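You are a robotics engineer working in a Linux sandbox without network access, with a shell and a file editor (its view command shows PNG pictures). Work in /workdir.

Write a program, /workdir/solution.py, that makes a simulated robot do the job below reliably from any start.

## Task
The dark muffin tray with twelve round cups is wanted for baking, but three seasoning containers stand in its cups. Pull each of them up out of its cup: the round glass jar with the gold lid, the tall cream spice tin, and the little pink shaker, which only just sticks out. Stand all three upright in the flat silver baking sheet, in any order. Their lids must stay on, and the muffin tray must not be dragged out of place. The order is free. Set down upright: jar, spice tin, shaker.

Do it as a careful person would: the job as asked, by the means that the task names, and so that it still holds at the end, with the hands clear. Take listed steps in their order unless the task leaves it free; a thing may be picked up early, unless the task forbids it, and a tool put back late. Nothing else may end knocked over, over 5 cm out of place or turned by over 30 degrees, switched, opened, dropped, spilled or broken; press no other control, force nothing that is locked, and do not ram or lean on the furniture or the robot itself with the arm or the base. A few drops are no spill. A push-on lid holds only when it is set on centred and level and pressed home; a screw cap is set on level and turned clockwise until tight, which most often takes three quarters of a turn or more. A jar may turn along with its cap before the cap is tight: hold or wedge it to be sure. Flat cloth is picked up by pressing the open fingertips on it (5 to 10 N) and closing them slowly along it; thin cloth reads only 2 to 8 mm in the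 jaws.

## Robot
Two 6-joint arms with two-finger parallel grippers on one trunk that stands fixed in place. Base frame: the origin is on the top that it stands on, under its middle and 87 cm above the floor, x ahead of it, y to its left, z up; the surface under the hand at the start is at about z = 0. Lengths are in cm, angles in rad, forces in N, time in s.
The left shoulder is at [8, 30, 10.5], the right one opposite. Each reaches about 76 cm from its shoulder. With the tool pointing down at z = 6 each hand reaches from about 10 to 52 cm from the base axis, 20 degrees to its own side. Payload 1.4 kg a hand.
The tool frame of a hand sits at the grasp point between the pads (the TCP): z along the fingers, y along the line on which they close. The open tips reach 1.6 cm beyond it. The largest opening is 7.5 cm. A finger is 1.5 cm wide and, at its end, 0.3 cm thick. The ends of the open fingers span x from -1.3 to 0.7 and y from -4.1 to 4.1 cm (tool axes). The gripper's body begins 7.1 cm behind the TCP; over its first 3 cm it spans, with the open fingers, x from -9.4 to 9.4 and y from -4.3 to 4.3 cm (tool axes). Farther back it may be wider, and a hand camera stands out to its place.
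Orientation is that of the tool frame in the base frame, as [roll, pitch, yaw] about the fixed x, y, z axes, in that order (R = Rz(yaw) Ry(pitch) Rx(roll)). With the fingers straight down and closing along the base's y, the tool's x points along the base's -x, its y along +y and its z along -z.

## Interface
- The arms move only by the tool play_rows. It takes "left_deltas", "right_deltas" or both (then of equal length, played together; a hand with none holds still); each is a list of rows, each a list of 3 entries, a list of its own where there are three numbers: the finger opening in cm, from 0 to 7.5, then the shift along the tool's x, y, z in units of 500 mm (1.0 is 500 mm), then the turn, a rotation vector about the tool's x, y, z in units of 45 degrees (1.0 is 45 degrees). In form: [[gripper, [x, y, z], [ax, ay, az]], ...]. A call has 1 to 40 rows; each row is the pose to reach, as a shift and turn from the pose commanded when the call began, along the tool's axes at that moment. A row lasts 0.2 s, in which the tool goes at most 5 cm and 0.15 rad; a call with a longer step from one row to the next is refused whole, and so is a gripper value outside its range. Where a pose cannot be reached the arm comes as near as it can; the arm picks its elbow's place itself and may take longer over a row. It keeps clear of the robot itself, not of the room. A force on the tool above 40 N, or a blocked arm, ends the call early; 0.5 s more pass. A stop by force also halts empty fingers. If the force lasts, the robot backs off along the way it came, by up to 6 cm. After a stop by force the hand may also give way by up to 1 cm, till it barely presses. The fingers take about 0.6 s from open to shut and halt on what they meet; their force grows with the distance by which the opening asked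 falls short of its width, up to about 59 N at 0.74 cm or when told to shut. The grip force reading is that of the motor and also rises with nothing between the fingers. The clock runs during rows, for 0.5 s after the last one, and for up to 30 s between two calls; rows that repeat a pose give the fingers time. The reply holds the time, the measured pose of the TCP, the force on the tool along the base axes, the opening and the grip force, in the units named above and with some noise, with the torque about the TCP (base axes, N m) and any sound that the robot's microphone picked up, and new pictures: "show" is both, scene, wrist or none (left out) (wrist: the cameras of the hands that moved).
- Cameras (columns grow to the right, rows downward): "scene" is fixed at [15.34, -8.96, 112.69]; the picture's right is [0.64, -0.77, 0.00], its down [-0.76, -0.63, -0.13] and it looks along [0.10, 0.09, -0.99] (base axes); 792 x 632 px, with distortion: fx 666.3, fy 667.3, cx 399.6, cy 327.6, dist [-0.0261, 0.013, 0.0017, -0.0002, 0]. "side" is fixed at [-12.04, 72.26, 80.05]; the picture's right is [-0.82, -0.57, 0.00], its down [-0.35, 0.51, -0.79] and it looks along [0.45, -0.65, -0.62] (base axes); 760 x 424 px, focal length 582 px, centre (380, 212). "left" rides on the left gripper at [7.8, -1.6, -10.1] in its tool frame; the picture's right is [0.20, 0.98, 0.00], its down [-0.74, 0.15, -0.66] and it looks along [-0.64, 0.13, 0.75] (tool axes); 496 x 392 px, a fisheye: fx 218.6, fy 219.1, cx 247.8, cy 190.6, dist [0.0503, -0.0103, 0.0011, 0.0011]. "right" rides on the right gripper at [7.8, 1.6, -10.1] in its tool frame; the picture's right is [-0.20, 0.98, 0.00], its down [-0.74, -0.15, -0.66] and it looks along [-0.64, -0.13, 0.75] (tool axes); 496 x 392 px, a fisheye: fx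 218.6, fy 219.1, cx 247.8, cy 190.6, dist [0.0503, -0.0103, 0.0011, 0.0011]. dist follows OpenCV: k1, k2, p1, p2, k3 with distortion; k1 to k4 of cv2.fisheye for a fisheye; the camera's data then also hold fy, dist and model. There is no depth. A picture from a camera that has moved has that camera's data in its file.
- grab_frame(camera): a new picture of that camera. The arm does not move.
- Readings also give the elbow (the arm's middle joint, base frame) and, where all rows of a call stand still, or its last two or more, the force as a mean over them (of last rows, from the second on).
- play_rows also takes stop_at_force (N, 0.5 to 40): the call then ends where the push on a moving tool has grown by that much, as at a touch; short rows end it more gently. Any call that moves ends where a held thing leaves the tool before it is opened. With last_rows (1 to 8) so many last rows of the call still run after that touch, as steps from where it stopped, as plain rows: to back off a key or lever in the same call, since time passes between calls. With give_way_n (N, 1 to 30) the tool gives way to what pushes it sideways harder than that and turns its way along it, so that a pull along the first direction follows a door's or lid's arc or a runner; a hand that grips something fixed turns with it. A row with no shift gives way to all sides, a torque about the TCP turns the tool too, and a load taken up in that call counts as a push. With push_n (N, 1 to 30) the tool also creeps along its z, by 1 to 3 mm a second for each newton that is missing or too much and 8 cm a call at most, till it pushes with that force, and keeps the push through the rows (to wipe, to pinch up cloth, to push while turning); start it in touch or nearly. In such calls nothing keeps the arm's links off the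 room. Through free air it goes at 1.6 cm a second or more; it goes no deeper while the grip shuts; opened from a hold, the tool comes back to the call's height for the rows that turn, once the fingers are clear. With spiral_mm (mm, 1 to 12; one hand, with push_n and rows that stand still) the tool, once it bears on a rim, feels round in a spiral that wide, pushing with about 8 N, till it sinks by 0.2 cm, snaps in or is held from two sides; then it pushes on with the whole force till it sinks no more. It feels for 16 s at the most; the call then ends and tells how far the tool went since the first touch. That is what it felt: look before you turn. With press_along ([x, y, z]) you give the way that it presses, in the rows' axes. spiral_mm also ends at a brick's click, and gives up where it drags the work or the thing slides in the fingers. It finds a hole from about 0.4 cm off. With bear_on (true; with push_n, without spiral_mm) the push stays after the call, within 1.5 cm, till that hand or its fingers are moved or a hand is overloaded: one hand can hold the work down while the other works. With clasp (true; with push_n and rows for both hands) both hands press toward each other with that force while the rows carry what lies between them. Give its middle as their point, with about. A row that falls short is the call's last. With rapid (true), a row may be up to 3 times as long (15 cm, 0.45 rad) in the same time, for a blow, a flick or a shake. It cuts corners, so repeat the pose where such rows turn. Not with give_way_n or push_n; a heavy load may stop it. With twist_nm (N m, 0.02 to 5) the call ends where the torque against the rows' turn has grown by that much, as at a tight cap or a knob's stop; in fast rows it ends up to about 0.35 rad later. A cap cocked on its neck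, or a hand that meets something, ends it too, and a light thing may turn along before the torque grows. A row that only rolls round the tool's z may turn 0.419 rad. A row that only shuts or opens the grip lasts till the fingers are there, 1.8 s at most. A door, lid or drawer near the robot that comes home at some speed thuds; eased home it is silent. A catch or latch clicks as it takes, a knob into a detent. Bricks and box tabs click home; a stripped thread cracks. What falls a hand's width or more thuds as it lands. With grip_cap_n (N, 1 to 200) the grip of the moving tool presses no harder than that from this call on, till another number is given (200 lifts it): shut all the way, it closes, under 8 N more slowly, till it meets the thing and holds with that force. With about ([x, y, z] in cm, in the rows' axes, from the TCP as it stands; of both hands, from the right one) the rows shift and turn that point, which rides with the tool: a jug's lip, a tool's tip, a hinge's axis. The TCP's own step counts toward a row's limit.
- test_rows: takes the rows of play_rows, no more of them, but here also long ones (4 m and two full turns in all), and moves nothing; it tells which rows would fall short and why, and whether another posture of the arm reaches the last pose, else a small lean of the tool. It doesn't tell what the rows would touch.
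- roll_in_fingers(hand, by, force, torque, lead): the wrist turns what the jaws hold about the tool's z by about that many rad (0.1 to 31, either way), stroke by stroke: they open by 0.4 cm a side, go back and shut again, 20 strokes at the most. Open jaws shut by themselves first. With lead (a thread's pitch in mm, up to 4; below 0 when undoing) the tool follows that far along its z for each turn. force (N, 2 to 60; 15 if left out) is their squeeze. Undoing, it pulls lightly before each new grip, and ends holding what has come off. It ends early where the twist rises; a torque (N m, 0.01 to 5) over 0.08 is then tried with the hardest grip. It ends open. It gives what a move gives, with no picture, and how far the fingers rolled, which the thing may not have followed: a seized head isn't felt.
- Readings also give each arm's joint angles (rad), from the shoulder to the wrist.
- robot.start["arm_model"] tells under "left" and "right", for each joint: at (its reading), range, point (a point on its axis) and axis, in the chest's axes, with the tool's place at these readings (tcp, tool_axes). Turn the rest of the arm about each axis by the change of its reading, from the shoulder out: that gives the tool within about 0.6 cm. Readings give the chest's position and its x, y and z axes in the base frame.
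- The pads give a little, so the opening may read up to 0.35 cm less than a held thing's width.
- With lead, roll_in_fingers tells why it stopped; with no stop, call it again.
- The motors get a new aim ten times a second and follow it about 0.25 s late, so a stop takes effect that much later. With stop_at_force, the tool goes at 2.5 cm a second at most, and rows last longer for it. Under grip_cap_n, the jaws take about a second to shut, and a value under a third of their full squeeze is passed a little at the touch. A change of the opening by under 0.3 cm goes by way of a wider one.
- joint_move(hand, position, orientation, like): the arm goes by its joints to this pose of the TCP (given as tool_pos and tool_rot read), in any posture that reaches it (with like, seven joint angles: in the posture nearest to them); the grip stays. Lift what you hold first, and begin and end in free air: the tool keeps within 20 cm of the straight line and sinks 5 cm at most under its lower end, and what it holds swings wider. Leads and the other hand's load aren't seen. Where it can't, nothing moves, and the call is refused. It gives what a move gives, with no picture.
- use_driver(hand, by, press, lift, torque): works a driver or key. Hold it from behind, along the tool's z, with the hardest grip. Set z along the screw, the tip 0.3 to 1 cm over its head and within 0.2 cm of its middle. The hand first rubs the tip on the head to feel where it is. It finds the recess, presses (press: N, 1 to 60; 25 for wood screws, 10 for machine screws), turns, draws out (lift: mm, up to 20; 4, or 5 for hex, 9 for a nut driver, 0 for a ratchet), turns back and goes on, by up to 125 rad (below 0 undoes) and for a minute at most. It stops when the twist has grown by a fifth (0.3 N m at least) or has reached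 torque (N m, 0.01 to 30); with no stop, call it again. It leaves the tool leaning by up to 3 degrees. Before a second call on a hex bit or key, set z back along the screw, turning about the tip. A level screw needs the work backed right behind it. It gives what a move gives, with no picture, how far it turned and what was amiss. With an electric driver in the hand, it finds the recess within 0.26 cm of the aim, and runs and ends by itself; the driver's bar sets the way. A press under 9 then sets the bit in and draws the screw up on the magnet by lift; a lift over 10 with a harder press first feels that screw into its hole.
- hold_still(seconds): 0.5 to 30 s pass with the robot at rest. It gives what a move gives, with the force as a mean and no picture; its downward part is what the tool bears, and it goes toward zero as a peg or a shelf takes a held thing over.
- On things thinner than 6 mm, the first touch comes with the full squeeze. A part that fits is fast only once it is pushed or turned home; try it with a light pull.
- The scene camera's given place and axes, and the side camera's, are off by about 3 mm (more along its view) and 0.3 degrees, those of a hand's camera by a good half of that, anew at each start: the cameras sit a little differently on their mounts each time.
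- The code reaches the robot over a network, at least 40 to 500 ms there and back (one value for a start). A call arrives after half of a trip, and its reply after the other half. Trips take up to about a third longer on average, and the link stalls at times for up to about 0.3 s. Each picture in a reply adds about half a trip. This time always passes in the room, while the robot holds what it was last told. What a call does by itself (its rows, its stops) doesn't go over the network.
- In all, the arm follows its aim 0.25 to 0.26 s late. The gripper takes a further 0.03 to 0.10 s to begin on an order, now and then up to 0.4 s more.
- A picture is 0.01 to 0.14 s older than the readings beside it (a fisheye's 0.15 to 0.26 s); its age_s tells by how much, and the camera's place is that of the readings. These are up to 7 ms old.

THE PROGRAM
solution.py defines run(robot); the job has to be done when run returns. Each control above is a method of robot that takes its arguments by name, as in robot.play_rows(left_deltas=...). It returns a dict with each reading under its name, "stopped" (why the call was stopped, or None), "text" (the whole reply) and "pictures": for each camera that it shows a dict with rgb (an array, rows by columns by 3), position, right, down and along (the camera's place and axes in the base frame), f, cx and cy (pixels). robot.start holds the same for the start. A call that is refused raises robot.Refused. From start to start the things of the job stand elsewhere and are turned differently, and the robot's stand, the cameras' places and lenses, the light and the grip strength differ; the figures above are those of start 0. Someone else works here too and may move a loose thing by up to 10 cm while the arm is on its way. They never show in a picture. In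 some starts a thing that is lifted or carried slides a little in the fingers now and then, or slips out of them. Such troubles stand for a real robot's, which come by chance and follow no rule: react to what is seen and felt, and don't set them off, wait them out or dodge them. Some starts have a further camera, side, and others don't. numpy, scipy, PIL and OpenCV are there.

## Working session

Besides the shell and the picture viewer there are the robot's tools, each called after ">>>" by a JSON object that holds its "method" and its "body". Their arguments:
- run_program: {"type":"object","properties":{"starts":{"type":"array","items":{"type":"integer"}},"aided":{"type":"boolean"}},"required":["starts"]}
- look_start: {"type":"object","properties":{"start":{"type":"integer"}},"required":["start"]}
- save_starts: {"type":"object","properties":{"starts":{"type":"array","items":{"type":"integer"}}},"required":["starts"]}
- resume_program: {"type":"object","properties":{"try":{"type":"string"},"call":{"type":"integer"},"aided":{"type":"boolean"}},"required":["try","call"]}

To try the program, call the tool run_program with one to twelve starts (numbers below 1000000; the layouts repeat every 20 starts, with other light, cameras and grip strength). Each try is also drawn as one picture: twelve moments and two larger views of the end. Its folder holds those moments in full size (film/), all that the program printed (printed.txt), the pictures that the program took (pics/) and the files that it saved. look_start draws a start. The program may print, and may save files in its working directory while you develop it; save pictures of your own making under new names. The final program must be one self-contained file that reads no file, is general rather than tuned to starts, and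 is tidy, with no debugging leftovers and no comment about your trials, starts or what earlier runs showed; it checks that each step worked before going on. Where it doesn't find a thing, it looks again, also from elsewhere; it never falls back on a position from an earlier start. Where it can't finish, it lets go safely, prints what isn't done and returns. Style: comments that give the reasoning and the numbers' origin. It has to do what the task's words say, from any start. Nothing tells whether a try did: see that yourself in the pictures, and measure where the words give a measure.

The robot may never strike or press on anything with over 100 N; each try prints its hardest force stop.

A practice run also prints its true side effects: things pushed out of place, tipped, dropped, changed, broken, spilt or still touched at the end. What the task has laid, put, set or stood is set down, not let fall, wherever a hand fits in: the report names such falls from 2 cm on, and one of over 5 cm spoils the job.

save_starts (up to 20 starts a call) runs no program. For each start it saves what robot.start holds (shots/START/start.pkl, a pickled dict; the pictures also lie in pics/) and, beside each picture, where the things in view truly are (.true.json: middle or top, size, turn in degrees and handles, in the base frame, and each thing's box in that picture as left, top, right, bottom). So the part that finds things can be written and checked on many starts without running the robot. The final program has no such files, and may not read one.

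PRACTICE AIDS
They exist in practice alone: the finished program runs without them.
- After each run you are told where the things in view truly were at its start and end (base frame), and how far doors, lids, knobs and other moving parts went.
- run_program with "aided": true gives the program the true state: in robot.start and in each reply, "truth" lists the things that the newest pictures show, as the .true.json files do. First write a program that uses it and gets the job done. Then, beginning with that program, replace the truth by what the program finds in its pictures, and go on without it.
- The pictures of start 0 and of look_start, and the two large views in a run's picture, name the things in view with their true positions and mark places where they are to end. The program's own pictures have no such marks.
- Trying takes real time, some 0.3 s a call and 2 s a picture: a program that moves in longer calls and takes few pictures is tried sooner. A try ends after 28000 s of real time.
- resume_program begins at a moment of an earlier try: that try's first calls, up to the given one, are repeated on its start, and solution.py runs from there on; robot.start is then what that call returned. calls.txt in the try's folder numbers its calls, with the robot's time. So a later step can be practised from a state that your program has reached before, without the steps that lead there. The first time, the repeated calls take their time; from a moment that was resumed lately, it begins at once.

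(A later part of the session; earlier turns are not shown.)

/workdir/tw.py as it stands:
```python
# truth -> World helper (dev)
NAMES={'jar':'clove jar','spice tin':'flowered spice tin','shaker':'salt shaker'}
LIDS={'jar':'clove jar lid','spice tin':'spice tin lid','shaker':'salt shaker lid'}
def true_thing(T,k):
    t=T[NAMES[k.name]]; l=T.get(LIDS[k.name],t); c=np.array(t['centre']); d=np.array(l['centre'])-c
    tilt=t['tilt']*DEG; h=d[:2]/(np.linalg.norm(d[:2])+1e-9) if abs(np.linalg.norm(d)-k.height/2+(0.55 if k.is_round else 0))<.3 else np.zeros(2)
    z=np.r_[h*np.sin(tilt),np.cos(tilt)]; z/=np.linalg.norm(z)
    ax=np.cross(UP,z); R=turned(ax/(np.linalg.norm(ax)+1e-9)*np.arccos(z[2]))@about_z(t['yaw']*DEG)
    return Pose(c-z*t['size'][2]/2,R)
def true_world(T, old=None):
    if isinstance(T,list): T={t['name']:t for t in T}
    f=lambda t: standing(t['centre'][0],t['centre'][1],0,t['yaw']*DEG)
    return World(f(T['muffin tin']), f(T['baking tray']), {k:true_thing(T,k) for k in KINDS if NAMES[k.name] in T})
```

```bash
cd /workdir && ls -la . src runs && cat build.sh && wc -l src/*.py && cat src/p1_base.py
```

```text
.:
total 276
drwxr-xr-x  8 agent agent  4096 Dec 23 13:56 .
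drwxr-xr-x 22 root  root   4096 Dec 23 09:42 ..
-rwxr-xr-x  1 agent agent   364 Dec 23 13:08 build.sh
-rw-r--r--  1 agent agent   937 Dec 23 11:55 cam.py
-rw-r--r--  1 agent agent 85751 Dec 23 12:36 err.pkl
-rw-r--r--  1 agent agent  2107 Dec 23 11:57 kin.py
-rw-r--r--  1 agent agent  1605 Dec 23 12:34 lib.py
drwxr-xr-x  2 agent agent  4096 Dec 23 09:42 pics
-rw-r--r--  1 agent agent   542 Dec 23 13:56 rs.py
drwxr-xr-x 27 agent agent  4096 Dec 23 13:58 runs
drwxr-xr-x 22 agent agent  4096 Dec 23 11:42 shots
-rw-r--r--  1 agent agent 76817 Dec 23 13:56 solution.py
drwxr-xr-x  2 agent agent  4096 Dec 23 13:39 src
drwxr-xr-x  3 agent agent  4096 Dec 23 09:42 start0
-rw-r--r--  1 agent agent   814 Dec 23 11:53 summ.py
-rw-r--r--  1 agent agent  1288 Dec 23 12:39 t_col.py
-rw-r--r--  1 agent agent  1386 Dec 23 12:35 t_err.py
-rw-r--r--  1 agent agent   503 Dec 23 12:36 t_err2.py
-rw-r--r--  1 agent agent  1702 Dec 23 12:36 t_err3.py
-rw-r--r--  1 agent agent  1600 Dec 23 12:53 t_ih.py
-rw-r--r--  1 agent agent   615 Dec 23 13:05 t_plan.py
-rw-r--r--  1 agent agent  2139 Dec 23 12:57 t_pre.py
-rw-r--r--  1 agent agent  1231 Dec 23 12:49 t_sc.py
-rw-r--r--  1 agent agent   785 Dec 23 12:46 t_sh.py
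-rw-r--r--  1 agent agent  1741 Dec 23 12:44 t_sh2.py
-rw-r--r--  1 agent agent   868 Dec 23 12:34 t_slide.py
-rw-r--r--  1 agent agent   411 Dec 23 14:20 t_v.py
-rw-r--r--  1 agent agent   761 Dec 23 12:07 t_w.py
-rw-r--r--  1 agent agent   934 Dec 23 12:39 tw.py
drwxr-xr-x  2 agent agent  4096 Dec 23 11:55 v

runs:
total 108
drwxr-xr-x 27 agent agent 4096 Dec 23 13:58 .
drwxr-xr-x  8 agent agent 4096 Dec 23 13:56 ..
drwxr-xr-x  4 agent agent 4096 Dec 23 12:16 003_start0
drwxr-xr-x  4 agent agent 4096 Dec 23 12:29 004_start1
drwxr-xr-x  4 agent agent 4096 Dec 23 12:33 004_start10
drwxr-xr-x  4 agent agent 4096 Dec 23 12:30 004_start11
drwxr-xr-x  4 agent agent 4096 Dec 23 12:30 004_start13
drwxr-xr-x  4 agent agent 4096 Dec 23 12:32 004_start2
drwxr-xr-x  4 agent agent 4096 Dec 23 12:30 004_start3
drwxr-xr-x  4 agent agent 4096 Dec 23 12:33 004_start4
drwxr-xr-x  4 agent agent 4096 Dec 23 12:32 004_start5
drwxr-xr-x  4 agent agent 4096 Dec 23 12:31 004_start6
drwxr-xr-x  4 agent agent 4096 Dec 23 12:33 004_start7
drwxr-xr-x  4 agent agent 4096 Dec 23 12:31 004_start8
drwxr-xr-x  4 agent agent 4096 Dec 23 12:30 004_start9
drwxr-xr-x  4 agent agent 4096 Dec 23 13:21 005_start14
drwxr-xr-x  4 agent agent 4096 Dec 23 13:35 005_start4
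drwxr-xr-x  4 agent agent 4096 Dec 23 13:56 006_start4
drwxr-xr-x  4 agent agent 4096 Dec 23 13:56 006_start5
drwxr-xr-x  4 agent agent 4096 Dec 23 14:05 007_start15
drwxr-xr-x  4 agent agent 4096 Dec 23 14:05 007_start16
drwxr-xr-x  4 agent agent 4096 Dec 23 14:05 007_start17
drwxr-xr-x  4 agent agent 4096 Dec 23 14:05 007_start18
drwxr-xr-x  4 agent agent 4096 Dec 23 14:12 007_start19
drwxr-xr-x  4 agent agent 4096 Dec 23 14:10 007_start2
drwxr-xr-x  4 agent agent 4096 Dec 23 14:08 007_start4
drwxr-xr-x  4 agent agent 4096 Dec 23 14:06 007_start5

src:
total 104
drwxr-xr-x 2 agent agent  4096 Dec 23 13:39 .
drwxr-xr-x 8 agent agent  4096 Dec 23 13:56 ..
-rw-r--r-- 1 agent agent  2031 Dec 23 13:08 dev.py
-rw-r--r-- 1 agent agent 14696 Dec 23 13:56 p1_base.py
-rw-r--r-- 1 agent agent 28496 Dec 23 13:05 p2_vision.py
-rw-r--r-- 1 agent agent 12267 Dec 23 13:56 p3_plan.py
-rw-r--r-- 1 agent agent 18381 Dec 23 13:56 p4_act.py
-rw-r--r-- 1 agent agent   898 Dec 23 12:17 rec.py
-rw-r--r-- 1 agent agent  6362 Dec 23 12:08 x1.py
-rw-r--r-- 1 agent agent  1408 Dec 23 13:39 x2.py
#!/bin/bash
# build.sh dev|final
cd /workdir
if [ "$1" = final ]; then for f in src/p?_*.py; do grep -v '# DEV$' $f; echo; echo; done | sed -e :a -e '/^\n*$/{$d;N;ba' -e '}' > solution.py
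else for f in src/p?_*.py tw.py src/dev.py $2; do cat $f; echo; echo; done > solution.py; fi
python3 -c "import ast;ast.parse(open('solution.py').read())" && wc -l solution.py
   35 src/dev.py
  321 src/p1_base.py
  519 src/p2_vision.py
  224 src/p3_plan.py
  375 src/p4_act.py
   19 src/rec.py
  104 src/x1.py
   25 src/x2.py
 1622 total
"""Move the jar, the spice tin and the shaker from the muffin tray to the baking sheet.

Lengths are in cm, angles in rad, forces in N; places are in the base frame.
"""
import itertools
from contextlib import contextmanager
from dataclasses import dataclass, field, replace
from functools import cached_property

import cv2
import numpy as np
from scipy.ndimage import gaussian_filter1d, maximum_filter1d, median_filter, uniform_filter1d
from scipy.spatial.transform import Rotation, Slerp

UP = np.array([0.0, 0.0, 1.0])
DEG = np.pi / 180

# ------------------------------------------------------------------ the things

# Measured sizes of the muffin tray (four by three conical cups) and of the baking sheet.
TRAY_HALF, TRAY_CORNER, TRAY_TOP = (17.5, 13.25), 2.5, 3.3
CUPS = np.array([(u, v) for u in (-12, -4, 4, 12) for v in (-8.25, 0, 8.25)])
CUP_RIM, CUP_BOTTOM = 3.5, 0.4
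CUP_THROAT, CUP_SEAT = 2.8, 3.0      # what is wider than this radius comes to rest at this height
SHEET_HALF, SHEET_CORNER, SHEET_TOP = (19.5, 13.5), 2.3, 1.8
SHEET_FLOOR_HALF, SHEET_FLOOR = (17.75, 11.75), 0.4


@dataclass(frozen=True)
class Kind:
    name: str
    half: tuple        # half length and half width of the body
    height: float      # with the lid
    lid: float         # height of the lid
    brim: float        # how far the lid juts out
    is_round: bool
    hold: float        # the pads pinch it this high over its foot: a little over its weight's middle
    play: float        # how much wider than the body the jaws open on the way in
    lean: float        # best lean of the fingers from straight down


JAR = Kind("jar", (3.1, 3.1), 10.2, 1.2, 0.0, True, 5.0, 1.3, 45 * DEG)
TIN = Kind("spice tin", (2.5, 1.75), 9.6, 0.5, 0.1, False, 5.3, 3.0, 45 * DEG)
SHAKER = Kind("shaker", (1.7, 1.4), 4.7, 0.5, 0.0, False, 2.7, 1.1, 30 * DEG)
KINDS = (JAR, TIN, SHAKER)


def about_z(angle):
    """Rotation matrices about the vertical."""
    cos, sin = np.cos(angle), np.sin(angle)
    return np.stack([cos, -sin, 0 * cos, sin, cos, 0 * cos, 0 * cos, 0 * cos, 0 * cos + 1], -1).reshape(np.shape(angle) + (3, 3))


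def turned(rotvec):
    return Rotation.from_rotvec(np.reshape(rotvec, (-1, 3))).as_matrix().reshape(np.shape(rotvec) + (3,))


def turn_between(start, end):
    """Rotation vector, in base axes, that takes the axes `start` to `end`."""
    return Rotation.from_matrix(end @ start.T).as_rotvec()


def wrap(angle):
    return (angle + np.pi) % (2 * np.pi) - np.pi


@dataclass
class Pose:
    """A place and axes (columns). Both may have leading dimensions, for many poses at once."""
    at: np.ndarray
    axes: np.ndarray

    def __getitem__(self, index):
        return Pose(self.at[index], self.axes[index])

    def __matmul__(self, other):
        return Pose(self.at + (self.axes @ other.at[..., None])[..., 0], self.axes @ other.axes)

    def inverse(self):
        back = np.swapaxes(self.axes, -1, -2)
        return Pose(-(back @ self.at[..., None])[..., 0], back)

    def place(self, points):
        """Points given in this frame, in the base frame."""
        return points @ np.swapaxes(self.axes, -1, -2) + self.at[..., None, :]

    def local(self, points):
        """Points of the base frame, in this (single) frame."""
        return (points - self.at) @ self.axes

    def shifted(self, by):
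        return Pose(self.at + by, self.axes)

    def backed(self, by):
        """Moved back along its own z."""
        return Pose(self.at - by * self.axes[..., 2], self.axes)

    @property
    def yaw(self):
        return np.arctan2(self.axes[..., 1, 0], self.axes[..., 0, 0])


def standing(x, y, z, yaw):
    x, y, z, yaw = np.broadcast_arrays(x, y, z, yaw)
    return Pose(np.stack([x, y, z], -1).astype(float), about_z(yaw))


def leaning(at, heading, lean):
    """Tool poses whose jaws close level and whose fingers lean from straight down toward `heading`."""
    heading, lean, _ = np.broadcast_arrays(heading, lean, np.asarray(at)[..., 0])
    ch, sh, cl, sl = np.cos(heading), np.sin(heading), np.cos(lean), np.sin(lean)
    columns = ([-cl * ch, -cl * sh, -sl], [-sh, ch, 0 * ch], [sl * ch, sl * sh, -cl])
    axes = np.stack([np.stack(c, -1) for c in columns], -1)
    return Pose(np.broadcast_to(at, heading.shape + (3,)).astype(float), axes)


@dataclass
class World:
    """Where things are. A thing's frame lies in the middle of its foot, with x along its length."""
    tray: Pose
    sheet: Pose
    things: dict = field(default_factory=dict)

    def without(self, kind):
        return replace(self, things={k: p for k, p in self.things.items() if k is not kind})

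    def with_thing(self, kind, pose):
        return replace(self, things={**self.things, kind: pose})


def outside(points, half):
    """Distance of points from a rectangle round the origin, negative inside."""
    dx, dy = np.abs(points[..., 0]) - half[0], np.abs(points[..., 1]) - half[1]
    return joined(dx, dy)


def joined(a, b):
    """Signed distance from a body, given the signed distances along two crossing directions."""
    return np.hypot(np.maximum(a, 0), np.maximum(b, 0)) + np.minimum(np.maximum(a, b), 0)


def from_thing(kind, pose, points):
    q = pose.local(points)
    side = np.hypot(q[..., 0], q[..., 1]) - kind.half[0] if kind.is_round else outside(q, kind.half)
    return joined(side, np.abs(q[..., 2] - kind.height / 2) - kind.height / 2)


def skin(kind):
    """Points round a thing, from its foot to its top."""
    angle = np.arange(8) * np.pi / 4
    ring = np.stack([np.cos(angle), np.sin(angle)], -1)
    ring = (ring if kind.is_round else np.round(ring)) * kind.half
    return np.array([(x, y, z) for z in np.linspace(0, kind.height, 5) for x, y in ring])


def middle_of(kind, pose):
    return Pose(pose.at + pose.axes[..., 2] * kind.height / 2, pose.axes)


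def tilt_of(pose):
    return np.arccos(np.clip(pose.axes[..., 2, 2], -1, 1))


def from_ground(world, points):
    """Distance from the counter, the sheet's rim and the tray, the latter taken as a solid block."""
    z = points[..., 2]
    tray = joined(outside(world.tray.local(points), TRAY_HALF), z - TRAY_TOP)
    rim_half = (SHEET_HALF[0] - SHEET_FLOOR_HALF[0]) / 2
    rim = joined(np.abs(outside(world.sheet.local(points), SHEET_HALF) + rim_half) - rim_half, z - SHEET_TOP)
    return np.minimum(np.minimum(tray, rim), z - SHEET_FLOOR)


def ground_height(world, points, throat=CUP_THROAT):
    """What a thing comes to rest on under these points."""
    in_tray, in_sheet = world.tray.local(points), world.sheet.local(points)
    column = np.clip(np.floor(in_tray[..., 0] / 8) * 8 + 4, -12, 12)
    row = np.clip(np.round(in_tray[..., 1] / 8.25), -1, 1) * 8.25
    off_cup = np.hypot(in_tray[..., 0] - column, in_tray[..., 1] - row)
    return np.select([outside(in_sheet, SHEET_FLOOR_HALF) < 0, outside(in_sheet, SHEET_HALF) < 0,
                      outside(in_tray, TRAY_HALF) > 0, off_cup < throat, off_cup < CUP_RIM],
                     [SHEET_FLOOR, SHEET_TOP, 0, CUP_BOTTOM, CUP_SEAT], TRAY_TOP)


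def from_things(world, points):
    gap = np.full(points.shape[:-1], np.inf)
    for kind, pose in world.things.items():
        gap = np.minimum(gap, from_thing(kind, pose, points))
    return gap


# ------------------------------------------------------------------ the arms

FULL_OPENING = 7.5
FINGER_TIPS = 1.6      # beyond the TCP
PINCH = 0.9            # the pads press hardest near their tips, this far beyond the TCP
MAST_RADIUS, SHOULDER_RADIUS = 5.5, 6.0      # the trunk at the origin and the arms' own mounts


def finger_corners(opening):
    """The corners of each finger, in tool axes."""
    one = np.array([(0.7, 0, 1.6), (-1.3, 0, 1.6), (0.7, 0.3, 1.6), (-1.3, 0.3, 1.6), (0.7, 1.2, -1.5), (0.7, 3.1, -5.6),
                    (0.7, 2.8, -7.1), (0.7, 0, -7.1), (-7.5, 0, -7.1)]) + (0, opening / 2, 0)
    return np.array([one, one * (1, -1, 1)])


def tool_reading(reply, side):
    return Pose(np.array(reply[f"{side}_tool_pos"]), Rotation.from_euler("xyz", reply[f"{side}_tool_rot"]).as_matrix())


class Linkage:
    """One arm: a base turn, three parallel pitch joints, a wrist yaw and a roll whose axes cross."""

    def __init__(self, side, start):
        model, chest = start["arm_model"][side], np.array(start["chest position"])
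        point, axis = np.array(model["point"]) + chest, np.array(model["axis"])
        self.side, self.sign = side, 1 if side == "left" else -1
        self.base = point[0, :2]
        self.shoulder = np.linalg.norm(point[1, :2] - self.base), point[1, 2]
        forearm = point[4] - point[3]
        cross = point[6] + axis[6] * ((point[5] - point[6]) @ axis[6])
        self.links = [np.linalg.norm(v) for v in (point[3] - point[1], forearm, cross - point[4])]
        self.cross = np.array(model["tool_axes"]) @ (cross - model["tcp"] - chest)
        # The forearm is cranked: it does not point the way that the joint readings add up to.
        self.crank = model["at"][1] + model["at"][3] - np.arctan2(np.linalg.norm(forearm[:2]), forearm[2])
        self.limits = np.array(model["range"])[[1, 3, 4, 5, 6]]
        # The readings err as if each joint's zero were off by a degree or two, and besides by small
        # shifts of the base and of the tool. These twelve numbers are learnt from the hand's camera.
        self.offsets = np.zeros(12)
        self.doubt = np.diag(np.square([1.7 * DEG] * 6 + [0.7, 0.7, 0.15] + [0.2] * 3))
        self.home = self.joint_motions(tool_reading(start, side))[:3]

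    def bearing(self, at):
        return np.arctan2(at[..., 1] - self.base[1], at[..., 0] - self.base[0])

    def distance(self, at):
        return np.linalg.norm(at[..., :2] - self.base, axis=-1)

    def solve(self, tool):
        """For tool poses: the reserve to the limits of reach (cm), the wrist's yaw and the joints' places."""
        upper, fore, short = self.links
        cross = tool.at + tool.axes @ self.cross
        bearing = self.bearing(cross)
        out = about_z(bearing)[..., 0]
        across = np.cross(UP, out)
        x, z = tool.axes[..., 0], tool.axes[..., 2]
        yaw = np.arcsin(np.clip((z * across).sum(-1), -1, 1))
        pitch = np.arctan2((z * out).sum(-1), z[..., 2]) % (2 * np.pi)

        def pointing(angle):
            return out * np.sin(angle)[..., None] + UP * np.cos(angle)[..., None]

        shoulder = np.append(self.base, self.shoulder[1]) + out * self.shoulder[0]
        wrist = cross - short * pointing(pitch)
        span = np.linalg.norm(wrist - shoulder, axis=-1)
        bend = np.arccos(np.clip((span ** 2 - upper ** 2 - fore ** 2) / (2 * upper * fore), -1, 1))
        raised = (np.arctan2(((wrist - shoulder) * out).sum(-1), (wrist - shoulder)[..., 2])
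                  - np.arctan2(fore * np.sin(bend), upper + fore * np.cos(bend)))
        unrolled = np.cross(across, pointing(pitch))
        roll = np.arctan2((x * np.cross(z, unrolled)).sum(-1), (x * unrolled).sum(-1))
        joints = np.stack([raised, bend + self.crank, pitch - raised - bend - self.crank, yaw + np.pi / 2, roll], -1)
        to_limit = np.minimum(joints - self.limits[:, 0], self.limits[:, 1] - joints).min(-1)
        # An angle counts by the arc that it moves the tool through, on a lever of about 15 cm.
        reserve = np.minimum(upper + fore - span, 15 * np.minimum(to_limit, 110 * DEG - np.abs(bearing)))
        return reserve, yaw, np.stack([shoulder, shoulder + upper * pointing(raised), wrist, cross], -2)

    def joint_motions(self, tool):
        """The tool's shift and turn (rows) for a small turn of each joint (columns)."""
        shoulder, elbow, wrist, cross = np.moveaxis(self.solve(tool)[2], -2, 0)
        across = about_z(self.bearing(cross))[..., 1]
        base = 0 * cross + np.append(self.base, 0)
        axes = np.stack([0 * cross + UP, across, across, across, np.cross(across, cross - wrist) / self.links[2],
                         tool.axes[..., 2]], -2)
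        levers = tool.at[..., None, :] - np.stack([base, shoulder, elbow, wrist, cross, cross], -2)
        return np.swapaxes(np.concatenate([np.cross(axes, levers), axes], -1), -1, -2)

    def error_terms(self, tool):
        """How the tool's error depends on the offsets. Its place reads about true where the arm starts."""
        terms = np.zeros(tool.at.shape[:-1] + (6, 12))
        terms[..., :6] = self.joint_motions(tool)
        terms[..., :3, :6] -= self.home
        terms[..., :3, 6:9], terms[..., :3, 9:] = np.eye(3), tool.axes
        return terms

    def corrected(self, tool, near, sign):
        error = sign * self.error_terms(near) @ self.offsets
        return Pose(tool.at + error[..., :3], turned(error[..., 3:]) @ tool.axes)

    def as_true(self, read):
        return self.corrected(read, read, 1)

    def as_read(self, true):
        return self.corrected(true, self.corrected(true, true, -1), -1)

    def learn(self, read, error, information):
        """A Kalman update by the error that is left at this pose, as the hand's camera has measured it."""
        # Sag and friction add about a millimetre and a third of a degree from one pose to the next.
        self.doubt = self.doubt + np.diag(np.square([0.2 * DEG] * 6 + [0.1] * 6))
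        terms = self.error_terms(read)
        self.doubt = np.linalg.inv(np.linalg.inv(self.doubt) + terms.T @ information @ terms)
        self.offsets = self.offsets + self.doubt @ terms.T @ information @ error

    def hand_balls(self):
        """Balls (x, y, z, radius in tool axes) that cover the gripper's body, its motor and its camera."""
        body = [(x, y, -8.6, 1.7) for x in (0, -4, -8) for y in (-3.3, 0, 3.3)]
        motor = [(-4.4, 0, z, 3.4) for z in (-12, -16)]
        camera = [(7.8, -1.6 * self.sign, -10.1, 2.0), (5, -1.1 * self.sign, -11.5, 1.2), (2, -0.5 * self.sign, -13, 1.2)]
        return np.array(body + motor + camera)

    @staticmethod
    def finger_balls(opening):
        """The same for the fingers: thin at the tips, ribbed and broad toward the body."""
        one = np.array([(-0.3, 0.1, 0.9, 0.8), (-0.4, 0.4, -1.2, 1.0), (-0.5, 1.0, -3.6, 1.3), (-0.5, 1.6, -6.2, 1.6),
                        (-3.5, 0.3, -3.5, 1.0), (-6.5, 0.3, -6.2, 1.0)]) + (0, opening / 2, 0, 0)
        return np.concatenate([one, one * (1, -1, 1, 1)])

    @staticmethod
    def arm_balls(joints):
        """Centres and radii of balls along the upper arm, the forearm and the wrist."""
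        share = np.array([0.25, 0.5, 0.75, 1.0])[:, None]
        centres = [joints[..., k, None, :] * (1 - share) + joints[..., k + 1, None, :] * share for k in range(3)]
        return np.concatenate(centres, -2), np.array([4, 4, 4.5, 6, 5, 4, 4, 5, 4.5, 4.5, 4.5, 4.5])
```

```bash
cd /workdir && cat src/p4_act.py
```

```text
# ------------------------------------------------------------------ moving a hand

GRIP = 60.0          # glass, tin and hard plastic bear the full squeeze; a cap makes the jaws close slowly
BRISK, STEADY, GENTLE = 3.5, 2.5, 1.0      # cm a row: empty in the open, carrying, and close to things


class Trouble(Exception):
    """A step did not turn out as planned."""


@contextmanager
def going_on():
    """Report a trouble, and go on after the block."""
    try:
        yield
    except Trouble as trouble:
        print(f"Trouble: {trouble}.")


class Hand:
    def __init__(self, robot, side):
        self.robot, self.side, self.reply = robot, side, robot.start
        self.arm = Linkage(side, robot.start)
        self.order = FULL_OPENING      # what the jaws are told
        self.has_looked = False

    @property
    def read(self):
        return tool_reading(self.reply, self.side)

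    @property
    def pose(self):
        return self.arm.as_true(self.read)

    @property
    def opening(self):
        return self.reply[f"{self.side}_opening"]

    @property
    def holds(self):
        return self.order == 0 and self.opening > 1.5

    def play(self, goals, **options):
        """A row for each goal, given as it should read. The rows count from where the tool was last
        told to be, so taking them from where it is makes up for the sag of the soft joints."""
        steps = self.read.inverse() @ goals
        turns = Rotation.from_matrix(steps.axes).as_rotvec() / (45 * DEG)
        rows = [[float(self.order), (shift / 50).tolist(), turn.tolist()] for shift, turn in zip(steps.at, turns)]
        try:
            self.reply = self.robot.play_rows(**{f"{self.side}_deltas": rows}, **options)
        except self.robot.Refused as refusal:
            raise Trouble(f"a move was refused: {refusal}")
        dev_step(self, goals[-1])  # DEV
        if self.reply["stopped"]:
            raise Trouble(f"the {self.side} hand was stopped: {self.reply['stopped']}")

    def follow(self, way, pace):
        """Go to a pose, or along many, easing in and out."""
        now = self.pose
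        at = np.concatenate([[now.at], way.at.reshape(-1, 3)])
        axes = Rotation.from_matrix(np.concatenate([[now.axes], way.axes.reshape(-1, 3, 3)]))
        # A row may go 5 cm or turn 0.15 rad, so a radian counts as 35 cm.
        lengths = np.maximum(np.linalg.norm(np.diff(at, axis=0), axis=1), 35 * (axes[:-1].inv() * axes[1:]).magnitude())
        run = np.concatenate([[0], np.cumsum(lengths + 1e-6)])
        share = np.linspace(0, 1, int(1.4 * run[-1] / pace) + 3)[1:]
        marks = np.minimum(share - 0.4 * np.sin(2 * np.pi * share) / (2 * np.pi), 1) * run[-1]
        goals = self.arm.as_read(Pose(np.stack([np.interp(marks, run, at[:, k]) for k in range(3)], -1),
                                      Slerp(run, axes)(marks).as_matrix()))
        for first in range(0, len(marks), 40):
            self.play(goals[first:first + 40])
        if np.linalg.norm(self.pose.at - at[-1]) > 3:
            raise Trouble(f"the {self.side} hand fell short of its goal")

    def shift(self, by):
        """A small step, with a row of rest after it."""
        self.play(self.read[None][[0, 0, 0]].shifted(np.outer((0.5, 1, 1), by)))

    def set_jaws(self, opening):
        self.order = opening
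        self.play(self.read[None][[0] * 6], grip_cap_n=GRIP)

    def picture(self, mask_fingers=True):
        picture = Picture(self.robot.grab_frame(camera=self.side)["pictures"][self.side])
        cover_own_hand(picture, self.read, self.opening if mask_fingers else None)
        picture.pose = self.pose @ self.read.inverse() @ picture.pose
        return picture

    def look(self, world):
        """A picture whose place is put right by the tray or the sheet in it. The arm learns from that too."""
        picture, before = self.picture(), self.pose
        terms = self.arm.error_terms(self.read)
        spread = np.sqrt(np.diag(terms @ self.arm.doubt @ terms.T)) + (0.2, 0.2, 0.2, 0.01, 0.01, 0.01)
        # The tray's sharp cups tell far more than the sheet's rolled rim.
        for pose, outline, trust in ((world.tray, TRAY_OUTLINE, 1.0), (world.sheet, SHEET_OUTLINE, 0.02)):
            pieces = in_view(picture, placed(pose, outline), world)
            match = align([(picture, pieces)], Pose(before.at, np.eye(3)), spread)
            dev('look', len(pieces), '%.2f' % match.support, np.round(match.motion.inverse().place(before.at[None])[0] - before.at, 2), np.round(turn_between(np.eye(3), match.motion.axes) / DEG, 1))  # DEV
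            if len(pieces) > 80 and match.support > 0.58:
                true = match.motion.inverse() @ before
                self.arm.learn(self.read, np.append(true.at - before.at, turn_between(before.axes, true.axes)),
                               trust * match.information)
                picture.pose, self.has_looked = self.pose @ before.inverse() @ picture.pose, True
                return picture
        raise Trouble(f"the {self.side} hand does not see the tray where it was")


def out_from(arm, bearing, distance, z, lean):
    """Tool poses at a bearing and a distance from the arm's base, leaning outward."""
    bearing, distance, z = np.broadcast_arrays(bearing, distance, z)
    return leaning(np.stack([arm.base[0] + distance * np.cos(bearing), arm.base[1] + distance * np.sin(bearing), z], -1), bearing, lean)


# ------------------------------------------------------------------ the job

def is_done(kind, world):
    """Whether a thing stands upright, wholly on the sheet's floor."""
    pose = world.things[kind]
    return tilt_of(pose) < 8 * DEG and outside(world.sheet.local(pose.place(skin(kind)[:8])), SHEET_FLOOR_HALF).max() < 0.3


class Job:
    def __init__(self, robot):
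        self.robot = robot
        self.hands = {side: Hand(robot, side) for side in ("left", "right")}
        self.world = None
        self.unseen = set(KINDS)

    # -------------------------------------------------------------- looking

    def fixed_picture(self, camera="scene"):
        picture = Picture(self.robot.grab_frame(camera=camera)["pictures"][camera])
        for hand in self.hands.values():
            cover_arm(picture, hand.arm, hand.pose)
        return picture

    def follow_flats(self, pictures):
        """Find the tray and the sheet anew, and move what stands on them along. Tells how far they went."""
        old = self.world
        tray = find_flat(pictures, TRAY_OUTLINE, old and old.tray)
        sheet = find_flat(pictures, SHEET_OUTLINE, old and old.sheet, tray)
        if not (tray and sheet):
            raise Trouble(f"the {'baking sheet' if tray else 'muffin tray'} is not to be seen")
        self.world, farthest = World(tray, sheet, dict(old.things) if old else {}), 0.0
        for before, now, half in ((old.tray, tray, TRAY_HALF), (old.sheet, sheet, SHEET_HALF)) if old else ():
            corners = np.array([(*half, 0), (-half[0], -half[1], 0)])
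            farthest = max(farthest, np.linalg.norm(now.place(corners) - before.place(corners), axis=1).max())
            for kind, pose in old.things.items():
                if outside(before.local(pose.at), half) < 0:
                    self.world.things[kind] = now @ before.inverse() @ pose
        return farthest

    def survey(self):
        scene = self.fixed_picture()
        self.follow_flats([scene])
        for kind in KINDS:
            pose = find_thing([scene], kind, self.world)
            self.unseen = self.unseen - {kind} if pose else self.unseen | {kind}
            if pose:
                self.world.things[kind] = pose
        dev_world(self)  # DEV

    def overlook(self, hand, place):
        """Bring the hand to where its camera looks down on a place from a safe height."""
        arm = hand.arm
        distance, lean = (grid.ravel() for grid in np.meshgrid(np.arange(20, 47, 2), np.arange(15, 46, 5) * DEG))
        poses = out_from(arm, np.clip(arm.bearing(place), -80 * DEG, 80 * DEG), distance, 22.0, lean)
        reserve, yaw, gap = gaps(arm, poses, FULL_OPENING, self.world)
        cost = strain(reserve - 2, yaw, gap - 2) + 0.1 * np.abs(arm.distance(place) - 15 - distance) + 5 * lean
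        self.travel(hand, poses[cost.argmin()])

    # -------------------------------------------------------------- moving

    def travel(self, hand, goal):
        way = route(hand.arm, hand.pose, goal, FULL_OPENING, self.world)[1]
        if way is None:
            raise Trouble(f"the {hand.side} hand has no free way")
        hand.follow(way, BRISK)

    def park(self, hand):
        """Swing an arm out to its side, high over the containers and out of the scene camera's way."""
        arm = hand.arm
        goal = out_from(arm, arm.sign * 80 * DEG, 28.0, 24.0, 40 * DEG)
        way = route(arm, hand.pose, goal, FULL_OPENING, self.world)[1] if self.world else None
        if way is None:
            raised = out_from(arm, arm.bearing(hand.pose.at), min(arm.distance(hand.pose.at), 45), 24.0, 40 * DEG)
            way = arc(arm, raised, goal, np.linspace(0, 1, 20), [0])[0]
        hand.follow(way, BRISK)

    def take(self, hand, move):
        """Close in on a thing, looking twice on the way, and grip it."""
        kind, things = move.kind, self.world.things
        hand.order = move.opening
        dev_tag('pre')  # DEV
        self.travel(hand, (things[kind] @ move.grip).backed(LOOK_BACK))
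        scene = self.fixed_picture()
        if self.follow_flats([scene]) > 1.0:
            raise Trouble("the tray or the sheet has been moved")
        for back in (5.5, 1.0):
            picture = hand.look(self.world)
            pose, support, _ = refine([scene, picture], kind, self.world.things[kind], self.world, (0.3, 0.3, 0.1, 0.03, 0.03, 0.06))
            dev('thing', '%.2f' % support, '%d' % explained(picture, kind, pose[None], 0.8)[0], dev_error(self, kind, pose))  # DEV
            if support < 0.4:
                raise Trouble(f"the {kind.name} is not where it was")
            self.world.things[kind] = pose
            dev_tag('mid' if back > 2 else 'in')  # DEV
            hand.follow((pose @ move.grip).backed(back), 1.5 if back > 2 else GENTLE)
        hand.follow(pose @ move.grip, GENTLE / 2)
        dev_tag('grip')  # DEV
        hand.set_jaws(0)
        # The pads give, so the opening reads up to 0.35 cm less than the width.
        if not move.width - 0.8 < hand.opening < move.width + 0.7:
            raise Trouble(f"the jaws closed to {hand.opening:.1f} cm on the {kind.name}")

    def check_hold(self, hand, move):
        """Bring the move's grip up to date, for the thing may have slid or swung in the fingers."""
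        if not hand.holds:
            raise Trouble(f"the {move.kind.name} has slipped out")
        tool = hand.pose
        pose = pose_in_hand(hand.picture(mask_fingers=False), move.kind, tool, tool @ move.grip.inverse(), self.world)
        self.world.things[move.kind], move.grip = pose, pose.inverse() @ tool
        dev('held', np.round(move.grip.at, 1), 'tilt %d' % (tilt_of(pose) / DEG), dev_error(self, move.kind, pose))  # DEV

    def lift(self, hand, move):
        """Raise the held thing straight up till it is clear of the tray."""
        for _ in range(3):
            hand.follow(hand.pose.shifted(UP * lift_needed(self.world, hand.pose.place(move.load))), GENTLE)
            self.check_hold(hand, move)
            # Held by its lid alone, a container would drop out from under it.
            if move.grip.backed(-FINGER_TIPS).at[2] > move.kind.height - move.kind.lid - 0.9:
                raise Trouble(f"the {move.kind.name} has slid too far down")
            if lift_needed(self.world, hand.pose.place(move.load)) < 1.0:
                return

    def choose_spot(self, hand, move):
        """Give the move a spot that suits the grip and the sheet as they now are."""
        others, pose = self.world.without(move.kind), hand.pose @ move.grip.inverse()
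        # Where the arm can't hold it quite upright, a little lean will do: it rocks back onto its foot.
        for lean in (0, -9 * DEG, 9 * DEG):
            askew = Pose(np.zeros(3), turned(move.grip.axes[:, 1] * lean))
            found = with_best_route(releases(replace(move, cost=0), pose.at, others, askew), pose, others)
            if found:
                move.spot = found.spot
                return
        raise Trouble(f"there is no way to stand the {move.kind.name} on the sheet")

    def way_to_spot(self, hand, move):
        others = self.world.without(move.kind)
        if np.isfinite(station_cost(hand.arm, move.kind, move.spot, move.grip, move.opening, others)):
            return carry_route(move, hand.pose, others)[1]
        return None

    def carry(self, hand, move):
        """Take the held thing to just over its spot, and see that the sheet is still there."""
        for _ in range(4):
            way = self.way_to_spot(hand, move)
            if way is None:
                self.choose_spot(hand, move)
                way = carry_route(move, hand.pose, self.world.without(move.kind))[1]
            hand.follow(way, STEADY)
            self.check_hold(hand, move)
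            if self.follow_flats([self.fixed_picture()]) > 1.0:
                self.choose_spot(hand, move)
            elif np.linalg.norm(turn_between(hand.pose.axes, (move.spot @ move.grip).axes)) < 8 * DEG:
                return
        raise Trouble(f"the {move.kind.name} does not come to rest over its spot")

    def lower(self, hand, move):
        """Lower the held thing onto its spot, at the last in small steps till it bears on what is below."""
        # The hand keeps its attitude, which is known to be in reach.
        hand.follow(hand.pose.shifted(middle_of(move.kind, move.spot).at + UP * 1.4
                                      - middle_of(move.kind, hand.pose @ move.grip.inverse()).at), GENTLE)
        # Friction swamps the force reading, but the soft arm stalls at a few newtons: that shows the touch.
        step, heights = 0.4, [hand.pose.at[2]]
        while len(heights) < 3 or heights[-3] - heights[-1] > 0.9 * step:
            if len(heights) > 10 or not hand.holds:
                raise Trouble(f"the {move.kind.name} does not touch down")
            hand.shift(-UP * step)
            heights.append(hand.pose.at[2])

    def stand(self, hand, move):
        """Carry the held thing to the sheet and bring it down so that it will stay when it is let go."""
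        kind = move.kind
        # It would topple once its middle passes over its foot's edge; two thirds of that lean are safe.
        safe = 2 / 3 * np.arctan2(sum(kind.half) - move.width / 2, kind.height / 2)
        dev_tag('lift')  # DEV
        self.lift(hand, move)
        for _ in range(3):
            dev_tag('carry')  # DEV
            self.carry(hand, move)
            dev_tag('down')  # DEV
            self.lower(hand, move)
            self.check_hold(hand, move)
            pose = self.world.things[kind]
            if tilt_of(pose) < safe and pose.place(skin(kind))[:, 2].min() < SHEET_FLOOR + 1.2:
                self.world.things[kind] = standing(*pose.at[:2], SHEET_FLOOR, pose.yaw)
                return
            hand.follow(hand.pose.shifted(UP * 2), GENTLE)
        raise Trouble(f"the {kind.name} keeps coming down askew")

    def put_back(self, hand, move, origin):
        """Set a held thing down where it came from or, if there is no way there, right below."""
        dev_tag('undo')  # DEV
        move.spot, pose = origin, hand.pose @ move.grip.inverse()
        if np.linalg.norm((pose.at - origin.at)[:2]) > 3:
            way = self.way_to_spot(hand, move)
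            if way is None:
                move.spot = at_rest(move.kind, middle_of(move.kind, pose).at[None], pose.axes[None], self.world)[0]
            else:
                hand.follow(way, STEADY)
        self.world.things[move.kind] = move.spot
        self.lower(hand, move)

    def withdraw(self, hand, move):
        """Open the jaws and back away along the fingers."""
        dev_tag('back')  # DEV
        hand.set_jaws(move.opening)
        hand.follow(hand.pose.backed(LOOK_BACK), 1.5)

    def transfer(self, move):
        """One attempt at one thing. Whatever comes of it, the hand ends empty and parked."""
        hand, origin = self.hands[move.arm.side], self.world.things[move.kind]
        dev('==', move.kind.name, hand.side, 'lean %d' % (np.arccos(-(origin @ move.grip).axes[2, 2]) / DEG), 'w', move.width)  # DEV
        with going_on():
            self.take(hand, move)
            origin = self.world.things[move.kind]
            self.stand(hand, move)
            hand.order = move.opening
        if hand.holds:
            with going_on():
                self.put_back(hand, move, origin)
        if hand.order == 0 or from_thing(move.kind, self.world.things[move.kind], hand.pose.at) < 4:
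            with going_on():
                self.withdraw(hand, move)
        dev_tag('park')  # DEV
        self.park(hand)

    def left_to_do(self):
        return [kind for kind in KINDS if kind in self.unseen or not is_done(kind, self.world)]

    def work(self):
        dev_tag('park')  # DEV
        for hand in self.hands.values():
            self.park(hand)
        for _ in range(10):
            dev_tag('survey')  # DEV
            self.survey()
            out = None
            while True:
                moves = plan([hand.arm for hand in self.hands.values()], [k for k in self.left_to_do() if k not in self.unseen], self.world)
                if not moves:
                    return
                hand = self.hands[moves[0].arm.side]
                if out and out is not hand:
                    self.park(out)
                if hand.has_looked:
                    break
                dev_tag('over')  # DEV
                self.overlook(hand, self.world.tray.at)
                hand.look(self.world)
                out = hand
            self.transfer(moves[0])


def run(robot):
    robot = dev_begin(robot)  # DEV
    job = Job(robot)
    try:
        job.work()
    except Trouble as trouble:
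        print(f"Giving up: {trouble}.")
    except Exception:  # DEV
        dev_crash()  # DEV
    for kind in job.left_to_do():
        print(f"Not done: the {kind.name} does not stand on the baking sheet.")
    dev_end(job)  # DEV
```

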